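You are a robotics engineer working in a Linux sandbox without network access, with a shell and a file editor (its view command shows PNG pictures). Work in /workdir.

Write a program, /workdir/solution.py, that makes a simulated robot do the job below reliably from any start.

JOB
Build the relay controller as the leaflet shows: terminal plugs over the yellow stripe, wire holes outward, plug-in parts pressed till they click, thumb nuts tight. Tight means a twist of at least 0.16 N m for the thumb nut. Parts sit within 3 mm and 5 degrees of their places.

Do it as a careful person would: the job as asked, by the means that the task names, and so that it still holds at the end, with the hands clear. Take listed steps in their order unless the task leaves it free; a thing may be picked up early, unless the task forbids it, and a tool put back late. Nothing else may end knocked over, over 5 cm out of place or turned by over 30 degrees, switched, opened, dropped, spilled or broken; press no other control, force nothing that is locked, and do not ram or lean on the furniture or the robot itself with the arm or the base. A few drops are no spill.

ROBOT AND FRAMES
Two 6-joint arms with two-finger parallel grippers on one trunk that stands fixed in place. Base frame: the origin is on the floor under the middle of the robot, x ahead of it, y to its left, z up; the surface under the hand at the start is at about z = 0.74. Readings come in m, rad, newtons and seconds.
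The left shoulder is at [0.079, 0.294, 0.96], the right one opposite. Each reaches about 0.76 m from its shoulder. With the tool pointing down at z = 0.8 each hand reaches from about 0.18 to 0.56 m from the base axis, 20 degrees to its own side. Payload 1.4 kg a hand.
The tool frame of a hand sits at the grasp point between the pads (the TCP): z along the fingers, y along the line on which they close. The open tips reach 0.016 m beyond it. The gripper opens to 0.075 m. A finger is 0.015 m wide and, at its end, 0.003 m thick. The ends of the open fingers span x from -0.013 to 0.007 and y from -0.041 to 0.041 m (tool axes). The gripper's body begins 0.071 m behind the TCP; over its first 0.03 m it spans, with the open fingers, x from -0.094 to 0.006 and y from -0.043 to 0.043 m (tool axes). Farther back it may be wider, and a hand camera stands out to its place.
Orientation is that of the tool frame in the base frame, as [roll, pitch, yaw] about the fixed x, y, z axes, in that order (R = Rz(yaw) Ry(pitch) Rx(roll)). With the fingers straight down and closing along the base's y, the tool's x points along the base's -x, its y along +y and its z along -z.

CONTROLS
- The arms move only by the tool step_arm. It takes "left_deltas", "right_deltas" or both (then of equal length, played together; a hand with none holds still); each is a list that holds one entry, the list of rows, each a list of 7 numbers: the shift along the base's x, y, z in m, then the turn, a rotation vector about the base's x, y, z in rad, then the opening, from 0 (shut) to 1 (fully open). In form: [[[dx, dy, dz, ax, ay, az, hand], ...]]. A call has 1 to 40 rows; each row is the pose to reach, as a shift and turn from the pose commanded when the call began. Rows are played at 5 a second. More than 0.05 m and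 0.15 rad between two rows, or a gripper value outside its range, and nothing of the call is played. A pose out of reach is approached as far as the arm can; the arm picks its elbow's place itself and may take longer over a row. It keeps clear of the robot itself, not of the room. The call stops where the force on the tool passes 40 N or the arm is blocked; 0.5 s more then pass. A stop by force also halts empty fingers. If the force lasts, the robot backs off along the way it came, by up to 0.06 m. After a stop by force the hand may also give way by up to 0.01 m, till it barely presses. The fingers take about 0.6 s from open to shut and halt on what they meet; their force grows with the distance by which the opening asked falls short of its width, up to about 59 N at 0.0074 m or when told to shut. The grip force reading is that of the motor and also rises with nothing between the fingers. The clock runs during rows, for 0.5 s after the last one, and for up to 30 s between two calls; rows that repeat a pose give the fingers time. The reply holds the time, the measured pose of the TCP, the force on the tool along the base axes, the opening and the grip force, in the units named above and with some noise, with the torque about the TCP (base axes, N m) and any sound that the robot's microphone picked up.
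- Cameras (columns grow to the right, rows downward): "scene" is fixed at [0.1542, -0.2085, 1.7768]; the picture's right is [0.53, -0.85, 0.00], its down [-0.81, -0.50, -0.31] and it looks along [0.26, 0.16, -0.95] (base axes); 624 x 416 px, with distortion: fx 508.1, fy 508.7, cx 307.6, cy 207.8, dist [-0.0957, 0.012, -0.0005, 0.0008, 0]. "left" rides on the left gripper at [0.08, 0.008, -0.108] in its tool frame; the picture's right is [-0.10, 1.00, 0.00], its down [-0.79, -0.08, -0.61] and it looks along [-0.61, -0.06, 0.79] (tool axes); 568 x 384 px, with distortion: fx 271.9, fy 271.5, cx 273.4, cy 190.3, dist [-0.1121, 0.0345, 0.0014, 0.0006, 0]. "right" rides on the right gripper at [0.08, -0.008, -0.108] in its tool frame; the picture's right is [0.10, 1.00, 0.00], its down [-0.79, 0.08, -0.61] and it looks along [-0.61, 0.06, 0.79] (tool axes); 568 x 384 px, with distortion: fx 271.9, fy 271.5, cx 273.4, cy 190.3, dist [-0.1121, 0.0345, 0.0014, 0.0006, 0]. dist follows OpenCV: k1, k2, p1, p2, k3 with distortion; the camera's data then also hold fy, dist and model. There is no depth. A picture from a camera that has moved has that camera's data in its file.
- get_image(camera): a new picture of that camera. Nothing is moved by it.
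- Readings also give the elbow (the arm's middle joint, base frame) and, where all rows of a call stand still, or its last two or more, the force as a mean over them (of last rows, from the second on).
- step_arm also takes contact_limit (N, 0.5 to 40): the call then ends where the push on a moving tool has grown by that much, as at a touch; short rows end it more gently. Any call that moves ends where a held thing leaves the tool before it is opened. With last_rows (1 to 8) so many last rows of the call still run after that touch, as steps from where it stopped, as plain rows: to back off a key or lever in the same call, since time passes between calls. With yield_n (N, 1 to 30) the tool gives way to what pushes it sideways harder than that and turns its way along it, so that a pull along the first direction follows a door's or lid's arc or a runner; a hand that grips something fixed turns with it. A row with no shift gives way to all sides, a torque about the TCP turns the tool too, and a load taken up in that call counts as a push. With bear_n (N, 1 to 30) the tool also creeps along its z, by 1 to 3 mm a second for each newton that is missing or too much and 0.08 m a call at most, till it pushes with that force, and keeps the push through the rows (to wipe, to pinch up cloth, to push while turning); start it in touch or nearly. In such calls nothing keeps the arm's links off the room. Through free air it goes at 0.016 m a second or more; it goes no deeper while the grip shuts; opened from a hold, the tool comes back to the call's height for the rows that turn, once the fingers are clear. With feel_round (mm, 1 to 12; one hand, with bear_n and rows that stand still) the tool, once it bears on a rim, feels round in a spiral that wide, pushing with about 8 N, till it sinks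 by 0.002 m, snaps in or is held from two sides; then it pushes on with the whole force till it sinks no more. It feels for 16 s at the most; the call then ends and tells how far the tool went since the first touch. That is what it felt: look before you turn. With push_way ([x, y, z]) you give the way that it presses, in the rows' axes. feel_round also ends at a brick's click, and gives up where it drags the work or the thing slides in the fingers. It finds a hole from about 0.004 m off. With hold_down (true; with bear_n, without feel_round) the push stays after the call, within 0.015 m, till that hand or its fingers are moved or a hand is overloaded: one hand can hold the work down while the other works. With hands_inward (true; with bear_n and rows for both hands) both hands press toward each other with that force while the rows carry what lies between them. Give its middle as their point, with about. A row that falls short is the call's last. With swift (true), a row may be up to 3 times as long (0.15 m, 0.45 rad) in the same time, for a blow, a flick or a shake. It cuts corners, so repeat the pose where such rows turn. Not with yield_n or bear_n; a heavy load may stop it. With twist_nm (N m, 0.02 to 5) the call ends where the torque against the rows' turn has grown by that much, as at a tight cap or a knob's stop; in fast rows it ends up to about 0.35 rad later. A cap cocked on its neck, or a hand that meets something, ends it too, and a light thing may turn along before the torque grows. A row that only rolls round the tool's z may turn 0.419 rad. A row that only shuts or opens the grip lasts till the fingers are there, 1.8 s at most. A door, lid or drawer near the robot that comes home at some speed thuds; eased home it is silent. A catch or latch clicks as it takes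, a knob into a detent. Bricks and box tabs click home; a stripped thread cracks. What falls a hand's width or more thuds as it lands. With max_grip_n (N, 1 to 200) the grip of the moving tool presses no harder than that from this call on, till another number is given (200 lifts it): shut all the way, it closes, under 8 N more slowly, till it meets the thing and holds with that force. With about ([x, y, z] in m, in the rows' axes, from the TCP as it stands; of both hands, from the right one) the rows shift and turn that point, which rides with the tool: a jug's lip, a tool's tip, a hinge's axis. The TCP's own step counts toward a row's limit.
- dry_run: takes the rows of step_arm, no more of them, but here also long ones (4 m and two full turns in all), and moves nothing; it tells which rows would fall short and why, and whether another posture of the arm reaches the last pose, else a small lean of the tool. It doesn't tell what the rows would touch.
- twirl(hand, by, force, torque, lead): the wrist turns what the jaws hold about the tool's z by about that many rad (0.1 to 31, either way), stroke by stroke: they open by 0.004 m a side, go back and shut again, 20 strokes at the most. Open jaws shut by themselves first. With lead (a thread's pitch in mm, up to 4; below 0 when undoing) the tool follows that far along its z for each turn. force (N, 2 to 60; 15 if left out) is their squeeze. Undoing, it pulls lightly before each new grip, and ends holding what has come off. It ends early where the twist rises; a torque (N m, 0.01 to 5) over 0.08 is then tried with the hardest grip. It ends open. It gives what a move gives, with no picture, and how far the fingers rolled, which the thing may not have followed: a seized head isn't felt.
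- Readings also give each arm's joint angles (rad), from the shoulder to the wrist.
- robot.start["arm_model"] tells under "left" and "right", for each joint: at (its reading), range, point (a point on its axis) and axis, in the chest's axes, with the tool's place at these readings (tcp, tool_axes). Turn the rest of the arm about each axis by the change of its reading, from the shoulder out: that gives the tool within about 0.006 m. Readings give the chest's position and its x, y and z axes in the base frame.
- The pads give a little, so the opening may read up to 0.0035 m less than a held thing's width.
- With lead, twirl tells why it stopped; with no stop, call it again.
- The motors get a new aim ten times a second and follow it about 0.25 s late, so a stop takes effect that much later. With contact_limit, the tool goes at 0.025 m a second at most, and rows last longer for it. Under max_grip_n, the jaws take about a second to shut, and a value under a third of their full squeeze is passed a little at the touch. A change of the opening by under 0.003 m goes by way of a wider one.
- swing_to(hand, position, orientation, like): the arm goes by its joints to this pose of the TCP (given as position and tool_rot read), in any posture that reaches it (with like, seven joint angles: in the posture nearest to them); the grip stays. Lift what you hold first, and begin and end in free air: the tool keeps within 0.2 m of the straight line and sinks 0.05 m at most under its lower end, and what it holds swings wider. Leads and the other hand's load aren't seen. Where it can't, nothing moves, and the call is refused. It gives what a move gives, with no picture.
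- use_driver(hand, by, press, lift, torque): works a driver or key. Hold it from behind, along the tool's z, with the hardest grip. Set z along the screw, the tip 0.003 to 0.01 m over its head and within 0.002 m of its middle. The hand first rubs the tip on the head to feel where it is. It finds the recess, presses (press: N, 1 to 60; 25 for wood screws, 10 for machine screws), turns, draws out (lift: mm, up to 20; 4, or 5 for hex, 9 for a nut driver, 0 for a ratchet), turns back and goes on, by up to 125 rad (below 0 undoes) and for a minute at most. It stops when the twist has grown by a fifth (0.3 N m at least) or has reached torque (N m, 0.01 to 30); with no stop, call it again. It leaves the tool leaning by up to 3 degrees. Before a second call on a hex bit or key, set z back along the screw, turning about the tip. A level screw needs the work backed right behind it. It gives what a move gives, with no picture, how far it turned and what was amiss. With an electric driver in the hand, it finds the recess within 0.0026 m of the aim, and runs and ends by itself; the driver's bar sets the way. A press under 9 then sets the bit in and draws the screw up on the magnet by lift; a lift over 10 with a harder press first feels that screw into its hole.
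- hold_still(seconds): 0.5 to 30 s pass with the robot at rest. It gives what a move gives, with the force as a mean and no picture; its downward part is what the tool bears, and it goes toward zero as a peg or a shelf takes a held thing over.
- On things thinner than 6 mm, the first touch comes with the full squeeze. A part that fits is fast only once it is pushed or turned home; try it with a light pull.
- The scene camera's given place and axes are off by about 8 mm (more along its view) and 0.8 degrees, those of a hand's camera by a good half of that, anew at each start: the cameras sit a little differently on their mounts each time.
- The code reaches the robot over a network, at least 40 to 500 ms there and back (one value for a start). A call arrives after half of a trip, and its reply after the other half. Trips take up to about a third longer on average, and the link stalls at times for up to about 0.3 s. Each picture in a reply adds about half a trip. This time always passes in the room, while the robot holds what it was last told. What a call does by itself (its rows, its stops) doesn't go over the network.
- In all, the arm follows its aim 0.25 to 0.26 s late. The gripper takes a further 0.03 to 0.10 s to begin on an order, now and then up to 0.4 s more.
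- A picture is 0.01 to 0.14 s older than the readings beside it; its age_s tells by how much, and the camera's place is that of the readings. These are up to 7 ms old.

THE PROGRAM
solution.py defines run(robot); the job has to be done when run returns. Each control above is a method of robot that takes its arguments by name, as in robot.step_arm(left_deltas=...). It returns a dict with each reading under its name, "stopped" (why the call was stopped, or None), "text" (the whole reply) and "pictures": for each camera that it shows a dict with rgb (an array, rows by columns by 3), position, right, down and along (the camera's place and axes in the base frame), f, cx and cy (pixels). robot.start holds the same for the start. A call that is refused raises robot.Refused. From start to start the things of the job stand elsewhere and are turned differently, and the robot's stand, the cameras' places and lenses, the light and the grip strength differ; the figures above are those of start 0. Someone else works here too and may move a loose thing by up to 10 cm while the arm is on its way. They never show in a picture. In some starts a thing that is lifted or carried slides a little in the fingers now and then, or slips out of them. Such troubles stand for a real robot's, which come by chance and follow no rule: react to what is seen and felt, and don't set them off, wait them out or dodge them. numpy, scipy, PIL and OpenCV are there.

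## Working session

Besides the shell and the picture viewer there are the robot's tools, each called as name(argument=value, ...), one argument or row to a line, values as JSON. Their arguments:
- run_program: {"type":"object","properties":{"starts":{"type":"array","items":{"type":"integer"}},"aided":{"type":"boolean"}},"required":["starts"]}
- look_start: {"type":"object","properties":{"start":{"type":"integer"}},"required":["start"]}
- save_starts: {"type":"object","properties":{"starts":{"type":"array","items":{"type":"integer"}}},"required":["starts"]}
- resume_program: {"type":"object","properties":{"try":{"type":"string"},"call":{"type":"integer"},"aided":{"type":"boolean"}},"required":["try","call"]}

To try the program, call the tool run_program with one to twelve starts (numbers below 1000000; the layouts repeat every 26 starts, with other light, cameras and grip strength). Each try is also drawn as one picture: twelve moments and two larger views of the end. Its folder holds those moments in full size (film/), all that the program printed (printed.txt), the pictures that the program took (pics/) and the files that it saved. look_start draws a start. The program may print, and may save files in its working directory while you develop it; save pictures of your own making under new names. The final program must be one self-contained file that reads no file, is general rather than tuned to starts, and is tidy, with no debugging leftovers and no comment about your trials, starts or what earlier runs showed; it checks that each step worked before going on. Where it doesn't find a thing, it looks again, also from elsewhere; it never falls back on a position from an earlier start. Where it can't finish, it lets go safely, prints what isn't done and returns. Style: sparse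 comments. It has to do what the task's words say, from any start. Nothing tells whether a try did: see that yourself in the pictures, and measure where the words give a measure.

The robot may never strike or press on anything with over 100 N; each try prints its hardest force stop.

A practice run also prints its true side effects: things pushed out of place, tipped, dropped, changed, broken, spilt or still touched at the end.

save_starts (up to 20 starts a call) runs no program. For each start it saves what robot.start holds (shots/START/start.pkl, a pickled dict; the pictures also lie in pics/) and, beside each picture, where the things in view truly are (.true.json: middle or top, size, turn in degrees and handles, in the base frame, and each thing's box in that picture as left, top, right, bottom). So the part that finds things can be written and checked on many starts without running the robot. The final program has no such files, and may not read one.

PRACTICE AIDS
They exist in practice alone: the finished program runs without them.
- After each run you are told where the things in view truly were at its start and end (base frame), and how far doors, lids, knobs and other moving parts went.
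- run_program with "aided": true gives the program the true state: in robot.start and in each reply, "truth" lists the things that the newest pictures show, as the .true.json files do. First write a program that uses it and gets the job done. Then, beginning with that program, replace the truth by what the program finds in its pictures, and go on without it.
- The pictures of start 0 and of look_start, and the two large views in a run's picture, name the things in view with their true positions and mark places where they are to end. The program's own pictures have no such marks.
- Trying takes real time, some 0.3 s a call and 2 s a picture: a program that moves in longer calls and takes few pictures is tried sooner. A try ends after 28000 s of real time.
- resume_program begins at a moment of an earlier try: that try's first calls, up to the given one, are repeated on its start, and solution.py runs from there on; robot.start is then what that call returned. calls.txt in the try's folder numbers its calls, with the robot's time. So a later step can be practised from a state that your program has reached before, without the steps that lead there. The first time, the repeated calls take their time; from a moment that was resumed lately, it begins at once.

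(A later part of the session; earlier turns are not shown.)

```bash
cd /workdir && wc -l src/*.py dev/*.py && cat src/10_kin.py src/20_vision.py
```

```text
  159 src/10_kin.py
  437 src/20_vision.py
  204 src/30_models.py
  152 src/35_calib.py
  172 src/40_arm.py
  153 src/50_find.py
   23 dev/e0.py
   55 dev/e1.py
   70 dev/e2.py
   61 dev/e3.py
   84 dev/fix.py
   30 dev/lib.py
   42 dev/log.py
   11 dev/util.py
 1653 total
"""Assembles the relay controller with two soft-jointed arms, guided by the hand cameras."""
import copy
import itertools

import cv2
import numpy as np
from scipy import ndimage
from scipy.optimize import least_squares
from scipy.spatial.transform import Rotation

cv2.setNumThreads(1)

DEG = np.pi / 180
MM = 0.001
EX, EY, EZ = np.eye(3)
HANDS = ("left", "right")
SIDE = {"left": 1.0, "right": -1.0}


# ---------------------------------------------------------------- poses

def pose(R=None, p=None):
    T = np.eye(4)
    if R is not None:
        T[:3, :3] = R
    if p is not None:
        T[:3, 3] = p
    return T


def shift(x, y, z):
    return pose(p=(x, y, z))


def turn(axis, angle):
    """Turns about the x, y or z axis (0, 1, 2) for any array of angles."""
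    angle = np.asarray(angle, float)
    T = np.zeros(angle.shape + (4, 4))
    i, j = (axis + 1) % 3, (axis + 2) % 3
    T[..., axis, axis] = T[..., 3, 3] = 1
    T[..., i, i] = T[..., j, j] = np.cos(angle)
    T[..., j, i] = np.sin(angle)
    T[..., i, j] = -np.sin(angle)
    return T


def inv(T):
    out = np.zeros_like(T)
    out[..., :3, :3] = np.swapaxes(T[..., :3, :3], -1, -2)
    out[..., :3, 3] = -np.einsum("...ji,...j->...i", T[..., :3, :3], T[..., :3, 3])
    out[..., 3, 3] = 1
    return out


def apply(T, points):
    return np.asarray(points) @ T[:3, :3].T + T[:3, 3]


def rotation(vector):
    return cv2.Rodrigues(np.array(vector, float))[0]


def rotvec(R):
    return Rotation.from_matrix(R).as_rotvec()


def nudge(twist):
    return pose(rotation(twist[3:]), twist[:3])


def twist_of(T):
    return np.r_[T[:3, 3], rotvec(T[:3, :3])]


def offset_of(T, origin):
    """The shift and turn, in base axes, that lead from origin to T."""
    turned = rotvec(T[..., :3, :3] @ np.swapaxes(origin[..., :3, :3], -1, -2))
    return np.concatenate([T[..., :3, 3] - origin[..., :3, 3], turned], -1)


def moved_by(T, offset):
    return pose(rotation(offset[3:]) @ T[:3, :3], T[:3, 3] + offset[:3])


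def raised(T, height):
    return shift(0, 0, height) @ T


def blend(A, B, share):
    R = rotation(share * rotvec(B[:3, :3] @ A[:3, :3].T)) @ A[:3, :3]
    return pose(R, A[:3, 3] + share * (B[:3, 3] - A[:3, 3]))


def norm(v):
    return np.linalg.norm(v, axis=-1)


def unit(v):
    return v / (norm(v)[..., None] + 1e-12)


def wrap(angle, period=2 * np.pi):
    return (angle + period / 2) % period - period / 2


# ---------------------------------------------------------------- kinematics

LINKS = np.array([[0.02, 0, 0], [0, 0, 0.264], [0.245, 0, 0.06], [0.074, 0, 0], [0, 0, 0], [0.1663, 0, -0.044]])
JOINT_AXES = (2, 1, 1, 1, 2, 0)
FLANGE = pose([[0, 0, 1], [0, 1, 0], [-1, 0, 0]])
Q_LOW = np.array([-2.5, -1.53, -1.26, -1.535, -1.535, -2.059])
Q_HIGH = np.array([2.5, 2.05, 1.48, 1.535, 1.535, 2.059])


def shoulder(hand):
    return np.array([0.06, 0.3 * SIDE[hand], 0.96])


def joint_frames(hand, q):
    """The frames just behind each joint, then that of the tool."""
    q = np.asarray(q)
    T, frames = pose(p=shoulder(hand)), []
    for j in range(6):
        T = T @ turn(JOINT_AXES[j], q[..., j])
        frames.append(T)
        T = T @ pose(p=LINKS[j])
    return frames + [T @ FLANGE]


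def forward(hand, q):
    return joint_frames(hand, q)[-1]


def inverse(hand, T):
    """Joint angles for tool poses; a pose too far away gives an elbow beyond its limit."""
    R = T[..., :3, :3] @ FLANGE[:3, :3].T
    wrist = T[..., :3, 3] - R @ LINKS[5] - shoulder(hand)
    q1 = np.arctan2(wrist[..., 1], wrist[..., 0])
    R = turn(2, -q1)[..., :3, :3] @ R
    pitch = np.arctan2(-R[..., 2, 0], R[..., 0, 0])
    q5 = np.arcsin(np.clip(R[..., 1, 0], -1, 1))
    q6 = np.arctan2(-R[..., 1, 2], R[..., 1, 1])
    out = norm(wrist[..., :2]) - LINKS[0, 0] - LINKS[3, 0] * np.cos(pitch)
    up = wrist[..., 2] + LINKS[3, 0] * np.sin(pitch)
    a, b = norm(LINKS[1]), norm(LINKS[2])
    bend = np.arccos(np.clip((out ** 2 + up ** 2 - a * a - b * b) / (2 * a * b), -1, 1))
    q2 = np.arctan2(out, up) - np.arctan2(b * np.sin(bend), a + b * np.cos(bend))
    q3 = bend - np.arctan2(LINKS[2, 0], LINKS[2, 2])
    return np.stack([q1, q2, q3, pitch - q2 - q3, q5, q6], -1)


def joint_margin(q):
    return np.minimum(q - Q_LOW, Q_HIGH - q).min(-1)


def tool_pose(p, yaw=0.0, tilt=0.0):
    """Fingers down, tipped away from the camera by tilt, then turned by yaw."""
    return pose(p=p) @ turn(2, yaw) @ turn(1, np.pi - np.asarray(tilt))


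# ---------------------------------------------------------------- colours

GAMMA = 2.0
MAT_RGB = np.array([0.43, 0.59, 0.73], np.float32)
# Soft bounds of hue (degrees), saturation and value, once the picture is balanced on the mat.
COLOURS = {
    "mat": ((192, 199, 213, 219), (0.16, 0.27, 0.55, 0.68), (0.25, 0.42, 9, 10)),
    "pale": (None, (-1, 0, 0.17, 0.3), (0.27, 0.42, 9, 10)),
    "white": (None, (-1, 0, 0.15, 0.3), (0.55, 0.72, 9, 10)),
    "nylon": (None, (-1, 0, 0.15, 0.28), (0.22, 0.36, 9, 10)),
    "metal": (None, (-1, 0, 0.25, 0.45), (-2, -1, 9, 10)),
    "black": (None, (-2, -1, 2, 3), (-1, 0, 0.13, 0.25)),
    "dark": (None, (-1, 0, 0.5, 0.85), (-1, 0, 0.36, 0.55)),
    "red": ((-28, -15, 6, 12), (0.3, 0.45, 1, 2), (0.12, 0.22, 9, 10)),
    "orange": ((8, 14, 27, 33), (0.25, 0.42, 1, 2), (0.14, 0.25, 9, 10)),
    "amber": ((28, 34, 54, 66), (0.18, 0.34, 1, 2), (0.16, 0.28, 9, 10)),
    "green": ((85, 110, 160, 178), (0.1, 0.24, 1, 2), (0.08, 0.16, 9, 10)),
    "navy": ((211, 218, 240, 258), (0.3, 0.45, 1, 2), (0.1, 0.2, 9, 10)),
    "any": (None, (-2, -1, 2, 3), (-2, -1, 9, 10)),
}
COLOUR_NAMES = list(COLOURS)


def likeness(hsv, colour):
    hue, sat, val = COLOURS[colour]
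    band = (0, 1, 1, 0)
    out = np.interp(hsv[..., 1], sat, band) * np.interp(hsv[..., 2], val, band)
    if hue:
        out *= np.interp(wrap(hsv[..., 0] - hue[1], 360) + hue[1], hue, band)
    return out


def to_hsv(rgb):
    flat = np.ascontiguousarray(rgb, np.float32).reshape(1, -1, 3)
    return cv2.cvtColor(flat, cv2.COLOR_RGB2HSV).reshape(rgb.shape) if flat.size else rgb


def likeness_each(hsv, colour_ids):
    out = np.zeros(hsv.shape[:-1])
    for c in np.unique(colour_ids):
        out[colour_ids == c] = likeness(hsv[colour_ids == c], COLOUR_NAMES[c])
    return out


# ---------------------------------------------------------------- shapes

def box(xs, ys, zs, colour, outside="any", weight=1.0):
    """A block between bounds in mm; a single number stands for that far to both sides."""
    bounds = np.array([(-b, b) if np.isscalar(b) else sorted(b) for b in (xs, ys, zs)], float) * MM
    return dict(middle=bounds.mean(1), half=np.diff(bounds)[:, 0] / 2, axis=-1,
                colour=colour, outside=outside, weight=weight)


def rod(a, b, radius, span, colour, outside="any", weight=1.0, axis=2):
    bounds = [(a - radius, a + radius), (b - radius, b + radius)]
    bounds.insert(axis, span)
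    return dict(box(*bounds, colour, outside, weight), axis=axis)


class Shape:
    """Blocks and rods with sample points along their edges; flat ones are markings."""

    def __init__(self, solids, spacing):
        self.middle, self.half, self.axis, self.weight = (
            np.array([s[key] for s in solids]) for key in ("middle", "half", "axis", "weight"))
        self.colour, self.outside = (
            np.array([COLOUR_NAMES.index(s[key]) for s in solids]) for key in ("colour", "outside"))
        self.thick = self.half.min(1) > 0
        self.low, self.high = (self.middle - self.half).min(0), (self.middle + self.half).max(0)
        rows = [(i, *row) for i in range(len(solids)) if self.weight[i] > 0 for row in self.edge_rows(i, spacing * MM)]
        self.owner, self.at, self.along, self.side_a, self.side_b, self.curved = map(np.array, zip(*rows))
        self.centre, self.size = (self.low + self.high) / 2, self.high - self.low
        self.corners = np.array(list(itertools.product(*zip(self.low, self.high))))

    def hull(self, i, grow):
        return self.middle[i] + np.array(list(itertools.product((1, -1), repeat=3))) * (self.half[i] + grow)

    def facing(self, i):
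        k = np.argmin(self.half[i])
        return np.eye(3)[k] * (1 if self.middle[i, k] >= 0 else -1)

    def edge_rows(self, i, spacing):
        half, axis, eye = self.half[i], self.axis[i], np.eye(3)

        def stations(k):
            n = max(1, round(2 * half[k] / spacing))
            return (2 * np.arange(n) + 1) / n - 1 if half[k] > 0 else []

        def ends(k):
            return (-1, 1) if half[k] > 0 else (self.facing(i)[k],)

        if axis < 0:
            for k in range(3):
                a, b = (k + 1) % 3, (k + 2) % 3
                for t, sa, sb in itertools.product(stations(k), ends(a), ends(b)):
                    yield t * eye[k] + sa * eye[a] + sb * eye[b], eye[k], sa * eye[a], sb * eye[b], 0
            return
        a, b = eye[(axis + 1) % 3], eye[(axis + 2) % 3]
        n = max(8, round(2 * np.pi * (half @ a) / spacing))
        for angle, end in itertools.product(np.arange(n) * 2 * np.pi / n, ends(axis)):
            out = np.cos(angle) * a + np.sin(angle) * b
            yield out + end * eye[axis], np.cross(eye[axis], out), end * eye[axis], out, 0
        for t, side in itertools.product(stations(axis), (-1, 1)):
            yield t * eye[axis], eye[axis], a, a, side

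    def entry(self, eye, rays, grow=0.0):
        """For each ray and solid, the share of the ray after which it enters; inf for a miss."""
        middle, half, axis = self.middle[self.thick], self.half[self.thick] + grow, self.axis[self.thick]
        origin, way = (eye - middle) / half, rays[:, None] / half + 1e-12
        t1, t2 = (-1 - origin) / way, (1 - origin) / way
        near, far = np.minimum(t1, t2).max(-1), np.maximum(t1, t2).min(-1)
        for i in np.flatnonzero(axis >= 0):
            o, w = np.delete(origin[i], axis[i]), np.delete(way[:, i], axis[i], 1)
            a, b = (w * w).sum(1), w @ o
            root = np.sqrt(np.maximum(b * b - a * (o @ o - 1), 0))
            near[:, i], far[:, i] = np.maximum(near[:, i], (-b - root) / a), np.minimum(far[:, i], (root - b) / a)
        return np.where((near < far) & (far > 0), near, np.inf)

    def hides(self, eye, points, grow=0.0):
        rays = points - eye
        return self.entry(eye, rays, grow).min(1) < 1 - (0.0007 + 2 * grow) / norm(rays)

    def edges(self, eye):
        """The visible edge samples: solid, point, direction, outward side, whether on the solid's outline."""
        at, a, b = self.at.copy(), self.side_a.copy(), self.side_b.copy()
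        middle, half = self.middle[self.owner], self.half[self.owner]
        c = self.curved != 0
        a[c] = b[c] = unit(np.cross(self.along[c], eye - middle[c])) * self.curved[c, None]
        at[c] += a[c]
        points = middle + at * half
        view = unit(eye - points)
        cos_a, cos_b = (a * view).sum(1), (b * view).sum(1)
        flat = ~self.thick[self.owner]
        face = np.where((np.abs(a) * half).sum(1) == 0, cos_a, cos_b)
        seen = np.where(flat, face > 0.2, c | (np.maximum(cos_a, cos_b) > 0.05))
        outline = flat | c | (np.minimum(cos_a, cos_b) <= 0)
        seen &= outline | (np.minimum(cos_a, cos_b) > 0.15)
        out = (a + b) * (half > 0)
        k = np.flatnonzero(seen)
        k = k[~self.hides(eye, points[k])]
        return self.owner[k], points[k], self.along[k], out[k], outline[k]


class Paint:
    """Sample points on a shape's surface, with the colour that each should show."""

    def __init__(self, shape, spacing):
        rows = [(i, *row) for i in range(len(shape.half)) for row in self.patches(shape, i, spacing * MM)]
        owner, points, normals, areas = map(np.array, zip(*rows))
        keep = shape.colour[owner] != COLOUR_NAMES.index("any")
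        for i, (middle, half, axis) in enumerate(zip(shape.middle, shape.half, shape.axis)):
            at = (points + 0.1 * MM * normals - middle) / (half + (0 if shape.thick[i] else 0.7 * MM))
            inside = (abs(at).max(1) < 1) & (axis < 0 or norm(np.delete(at, axis, 1)) < 1)
            keep &= ~inside | (owner == i) | (~shape.thick[i] & (owner > i))
        self.points, self.normals, self.areas = points[keep], normals[keep], areas[keep]
        self.colours = shape.colour[owner[keep]]
        self.marks = (~shape.thick & (shape.outside != COLOUR_NAMES.index("any")))[owner[keep]]

    @staticmethod
    def patches(shape, i, spacing):
        middle, half, axis, eye = shape.middle[i], shape.half[i], shape.axis[i], np.eye(3)
        n = np.maximum(1, np.rint(2 * half / spacing)).astype(int)
        stations, step = [(2 * np.arange(m) + 1) / m - 1 for m in n], 2 * half / n
        for normal in (np.r_[eye, -eye] if shape.thick[i] else [shape.facing(i)]):
            k = np.argmax(abs(normal))
            a, b = (k + 1) % 3, (k + 2) % 3
            for u, v in itertools.product(stations[a], stations[b]):
                if axis < 0 or (k == axis and u * u + v * v < 0.9):
                    yield middle + (normal + u * eye[a] + v * eye[b]) * half, normal, step[a] * step[b]
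        if axis >= 0 and shape.thick[i]:
            a, b = (axis + 1) % 3, (axis + 2) % 3
            for angle, t in itertools.product(np.arange(3 * n[a]) * 2 * np.pi / (3 * n[a]), stations[axis]):
                normal = np.cos(angle) * eye[a] + np.sin(angle) * eye[b]
                yield middle + (normal + t * eye[axis]) * half, normal, step[a] * step[axis]

    def score(self, shots, poses, others=()):
        """For each pose, the area in pixels with the right colour, and all the area in view."""
        world = self.points @ np.swapaxes(poses[:, :3, :3], 1, 2) + poses[:, None, :3, 3]
        normals = self.normals @ np.swapaxes(poses[:, :3, :3], 1, 2)
        areas = self.areas * np.where(self.marks, 0.2, 1)
        telling = (self.colours != COLOUR_NAMES.index("nylon")) | (normals[..., 2] > 0.5)
        right, seen = np.zeros((2, len(poses)))
        for shot in shots:
            view = shot.eye - world
            distance = norm(view)
            facing = (view * normals).sum(-1) / distance
            i, k = np.nonzero((facing > 0.15) & telling)
            uv = shot.project(world[i, k])
            area = areas[k] * facing[i, k] * (shot.focal[0] / distance[i, k]) ** 2 * shot.sees(world[i, k], others, uv)
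            seen += np.bincount(i, area, len(poses))
            for colour in np.unique(self.colours):
                m = self.colours[k] == colour
                right += np.bincount(i[m], area[m] * shot.like(COLOUR_NAMES[colour], uv[m]), len(poses))
        return right, seen

    def contrast(self, shots, T, others=()):
        """How clearly the markings in view differ from the faces that bear them; below 0 if they don't."""
        world, normals = apply(T, self.points), self.normals @ T[:3, :3].T
        total = weight = 0
        for shot in shots:
            view = shot.eye - world
            facing = (unit(view) * normals).sum(1)
            seen, rgb = (facing > 0.3) & shot.sees(world, others), shot.colours(shot.project(world))
            for normal in np.unique(self.normals[self.marks & seen], axis=0):
                face = seen & (self.normals @ normal > 0.99)
                mark, plain = face & self.marks, face & ~self.marks
                if plain.sum() >= 3:
                    ground = np.median(rgb[plain], 0)
                    area = (self.areas * facing * (shot.focal[0] / norm(view)) ** 2)[mark].sum()
                    total += area * (np.minimum(norm(rgb[mark] - ground) / (0.05 + ground.max()), 0.5).mean() - 0.14)
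                    weight += area
        return total / (weight + 10)

    def rating(self, shots, T, others=()):
        right, seen = self.score(shots, T[None], others)
        return right[0] / (seen[0] + 20) * (1 + 1.5 * self.contrast(shots, T, others))


# ---------------------------------------------------------------- pictures

class Shot:
    """A picture with its camera's pose; blocked marks the pixels that show the gripper."""

    def __init__(self, picture):
        self.raw = picture["rgb"]
        self.gain = np.full(3, 1 / 255, np.float32)
        self.focal = np.array([picture["f"], picture.get("fy", picture["f"])])
        self.centre = np.array([picture["cx"], picture["cy"]])
        self.dist = np.array(picture.get("dist", np.zeros(5)), float)
        axes = np.column_stack([picture["right"], picture["down"], picture["along"]])
        self.T = pose(Rotation.from_matrix(axes).as_matrix(), picture["position"])
        self.blocked = np.zeros(self.raw.shape[:2], bool)
        self.layers = {}

    @property
    def eye(self):
        return self.T[:3, 3]

    def pixels(self, local):
        xy = local[..., :2] / np.maximum(local[..., 2:], 1e-3)
        r2 = np.minimum((xy ** 2).sum(-1, keepdims=True), 4)
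        k1, k2, p1, p2, k3 = self.dist
        skew = 2 * xy * (xy @ [p2, p1])[..., None] + r2 * [p2, p1]
        return (xy * (1 + r2 * (k1 + r2 * (k2 + r2 * k3))) + np.clip(skew, -1, 1)) * self.focal + self.centre

    def project(self, points):
        return self.pixels(apply(inv(self.T), points))

    def rays(self, uv):
        K = np.array([[self.focal[0], 0, self.centre[0]], [0, self.focal[1], self.centre[1]], [0, 0, 1]])
        xy = cv2.undistortPoints(np.reshape(uv, (-1, 1, 2)).astype(float), K, self.dist)[:, 0]
        return unit(np.c_[xy, np.ones(len(xy))]) @ self.T[:3, :3].T

    def on_level(self, uv, z):
        rays = self.rays(uv)
        return self.eye + rays * ((z - self.eye[2]) / np.minimum(rays[:, 2:], -1e-3))

    def shows(self, uv, border=3):
        h, w = self.blocked.shape
        u, v = np.rint(uv[..., 0]).astype(int), np.rint(uv[..., 1]).astype(int)
        inside = (u >= border) & (u < w - border) & (v >= border) & (v < h - border)
        return inside & ~self.blocked[v.clip(0, h - 1), u.clip(0, w - 1)]

    def sees(self, points, others=(), uv=None):
        seen = self.shows(self.project(points) if uv is None else uv)
        for shape, T in others:
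            ray, gap = unit(points[seen] - self.eye), apply(T, shape.centre) - self.eye
            near = seen.copy()
            near[seen] = gap @ gap - (ray @ gap) ** 2 < shape.size @ shape.size / 4
            if near.any():
                back = inv(T)
                seen[near] = ~shape.hides(apply(back, self.eye), apply(back, points[near]), 0.0007)
        return seen

    def without(self, hulls):
        """The same picture with these convex bodies blocked."""
        mask = np.uint8(self.blocked)
        for hull in hulls:
            local = apply(inv(self.T), (hull[:, None] + hull).reshape(-1, 3) / 2)
            local = local[local[:, 2] > 0.5 * norm(local[:, :2])]
            if len(local) > 2:
                cv2.fillConvexPoly(mask, cv2.convexHull(np.int32(np.rint(self.pixels(local)))), 1)
        view = copy.copy(self)
        view.blocked = mask > 0
        return view

    def like(self, colour, uv):
        if colour not in self.layers:
            self.layers[colour] = np.uint8(255 * self.layer(colour))
        h, w = self.blocked.shape
        u, v = np.rint(uv[..., 0]).astype(int), np.rint(uv[..., 1]).astype(int)
        return self.layers[colour][v.clip(0, h - 1), u.clip(0, w - 1)] / 255

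    def layer(self, colour):
        hsv = self.hsv()
        layer = likeness(hsv, colour)
        if colour == "nylon":
            # Nylon has the table's colour, so it also has to stand out from what is round it.
            grey = hsv[..., 2] * (1 - hsv[..., 1])
            size = 2 * round(0.012 * self.focal[0] / max(self.eye[2], 0.12)) + 3
            diagonal = np.eye(size, dtype=np.uint8)
            lines = (diagonal, diagonal[::-1].copy(), np.ones((1, size), np.uint8), np.ones((size, 1), np.uint8))
            ground = np.max([cv2.morphologyEx(grey, cv2.MORPH_OPEN, line) for line in lines], 0)
            layer *= np.interp(grey / (ground + 0.03), (1.0, 1.25), (0, 1))
        return layer

    def colours(self, uv):
        grid = np.float32(uv).reshape(len(uv), -1, 2)
        found = cv2.remap(self.raw, grid, None, cv2.INTER_LINEAR, borderMode=cv2.BORDER_REPLICATE)
        return found.reshape(uv.shape[:-1] + (3,)) * self.gain

    def hsv(self):
        return to_hsv(cv2.GaussianBlur(self.raw, (0, 0), 0.6) * self.gain)

    def balance(self, points=None):
        """Scales the colours so that the mat gets its known colour; False if too little of it shows."""
        if points is None:
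            rgb = self.raw[::4, ::4].reshape(-1, 3).astype(np.float32)
        else:
            uv = self.project(points)
            rgb = (self.colours(uv) / self.gain)[self.shows(uv)]
        hue, sat, val = to_hsv(rgb).T
        blue = (abs(hue - 208) < 22) & (sat > 0.22) & (sat < 0.65) & (val > 50)
        if blue.sum() < 25:
            return False
        self.gain = MAT_RGB / np.median(rgb[blue], 0)
        return True


class Matches:
    """Edge samples of a shape, each paired with the edge that the picture shows across it."""

    def __init__(self, shot, shape, T, reach, others=()):
        self.shot = shot
        owner, points, along, out, outline = shape.edges(apply(inv(T), shot.eye))
        world = apply(T, points)
        uv = shot.project(world)
        tangent = unit(shot.project(world + 1e-4 * along @ T[:3, :3].T) - uv)
        normal = tangent[:, ::-1] * [1, -1]
        normal *= np.sign(((shot.project(world + 1e-4 * out @ T[:3, :3].T) - uv) * normal).sum(1))[:, None]
        keep = shot.sees(world, others, uv)
        self.owner, self.points, self.normal, self.outline, uv, tangent = (
            a[keep] for a in (owner, points, normal, outline, uv, tangent))
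        self.worth = shape.weight[self.owner] * np.where(self.outline, 1, 0.5)
        self.target, self.weight = uv, np.zeros(len(uv))
        if len(uv):
            self.search(shape, uv, tangent, reach)

    def search(self, shape, uv, tangent, reach):
        steps = np.arange(-np.ceil(reach) - 3, np.ceil(reach) + 4)
        line = uv[:, None] + steps[:, None] * self.normal[:, None]
        rgb = sum(self.shot.colours(line + t * tangent[:, None]) for t in (-1, 0, 1)) / 3
        slope = norm(rgb[:, 2:] - rgb[:, :-2])
        before, here, after = slope[:, 1:-3], slope[:, 2:-2], slope[:, 3:-1]
        hsv = to_hsv(rgb)
        inner = likeness_each(hsv, shape.colour[self.owner])
        outer = likeness_each(hsv, np.where(self.outline, shape.outside[self.owner], shape.colour[self.owner]))
        fit = np.maximum(inner[:, 1:-5], inner[:, 2:-4]) * np.maximum(outer[:, 5:-1], outer[:, 6:])
        fit *= 1 - 0.5 * inner[:, 6:] * self.outline[:, None]
        contrast = here / (0.15 + rgb[:, 3:-3].max(-1))
        quality = fit * contrast ** 2 / (contrast ** 2 + 0.01) * (here >= before) * (here > after)
        quality *= self.shot.shows(line[:, 3:-3])
        best = np.argmax(quality * np.exp(-0.7 * (steps[3:-3] / reach) ** 2), 1)
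        k = np.arange(len(uv)), best
        light = rgb[k[0][:, None], best[:, None] + np.arange(1, 6)] ** GAMMA
        before, here, after = norm(light[:, 2:] - light[:, :-2]).T
        offset = steps[3:-3][best] + np.clip(0.5 * (after - before) / np.maximum(2 * here - after - before, 1e-6), -1, 1)
        self.weight = np.where(quality[k] > 0.1, np.minimum(1.5 * quality[k], 1), 0) * self.worth
        self.target = uv + np.where(self.weight > 0, offset, 0)[:, None] * self.normal

    def misses(self, T, camera=None):
        local = apply(inv(self.shot.T if camera is None else camera) @ T, self.points)
        return ((self.shot.pixels(local) - self.target) * self.normal).sum(1)

    def slopes(self, T, about, camera=None):
        """How the misses grow as the shape shifts and turns about a point, in base axes."""
        back = inv(self.shot.T if camera is None else camera)
        world = apply(T, self.points)
        local = apply(back, world)
        moved = self.shot.pixels(local[:, None] + 1e-5 * back[:3, :3].T) - self.shot.pixels(local)[:, None]
        grad = (moved * self.normal[:, None]).sum(-1) / 1e-5
        return np.c_[grad, np.cross(world - about, grad)]

    def support(self, T, camera=None):
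        return (self.weight * np.exp(-0.5 * self.misses(T, camera) ** 2)).sum()


def robust(misses, scale):
    return 1 / (1 + (misses / scale) ** 2) ** 2


def spread(shifts, turns):
    return np.diag(np.r_[np.broadcast_to(shifts, 3), np.broadcast_to(turns, 3)] ** 2)


def fit_camera(shots, scenery, reaches, doubt, others=(), least=5):
    """Fits the pose that these pictures share to shapes at known poses.

    Gives the pose, the information that the pictures hold on it, and the share of the edges found."""
    start = camera = shots[0].T
    prior = np.linalg.inv(doubt)
    for reach in reaches:
        found = [(Matches(shot_at(shot, camera), shape, T, reach, [*others, *(o for o in scenery if o[1] is not T)]), T)
                 for shape, T in scenery for shot in shots]
        for _ in range(3):
            J = -np.vstack([m.slopes(T, camera[:3, 3], camera) for m, T in found])
            misses = np.concatenate([m.misses(T, camera) for m, T in found])
            w = np.concatenate([m.weight for m, _ in found]) * robust(misses, 0.5 + 0.35 * reach)
            info = J.T @ (J * w[:, None])
            pull = J.T @ (w * misses) + prior @ offset_of(camera, start)
            camera = moved_by(camera, -np.linalg.solve(info + prior, pull))
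    matched = sum(m.support(T, camera) for m, T in found)
    return camera, info, matched / (sum(m.worth.sum() for m, _ in found) + least)


def fit_pose(shots, shape, T, reaches, doubt, others=(), prior=None):
    """Fits a shape's pose to the edges in the pictures; gives it with the share of the edges found."""
    to_centre = pose(p=shape.centre)
    start, pull = (T if prior is None else prior) @ to_centre, np.linalg.inv(doubt)
    for reach in reaches:
        found = [Matches(shot, shape, T, reach, others) for shot in shots]
        for _ in range(2):
            centre = T @ to_centre
            J = np.vstack([m.slopes(T, centre[:3, 3]) for m in found])
            misses = np.concatenate([m.misses(T) for m in found])
            w = np.concatenate([m.weight for m in found]) * robust(misses, 0.5 + 0.35 * reach)
            step = np.linalg.solve(J.T @ (J * w[:, None]) + pull, J.T @ (w * misses) + pull @ offset_of(centre, start))
            T = moved_by(centre, -step) @ inv(to_centre)
    return T, sum(m.support(T) for m in found) / (sum(m.worth.sum() for m in found) + 5)


def shot_at(shot, camera):
    view = copy.copy(shot)
    view.T = camera
    return view
```

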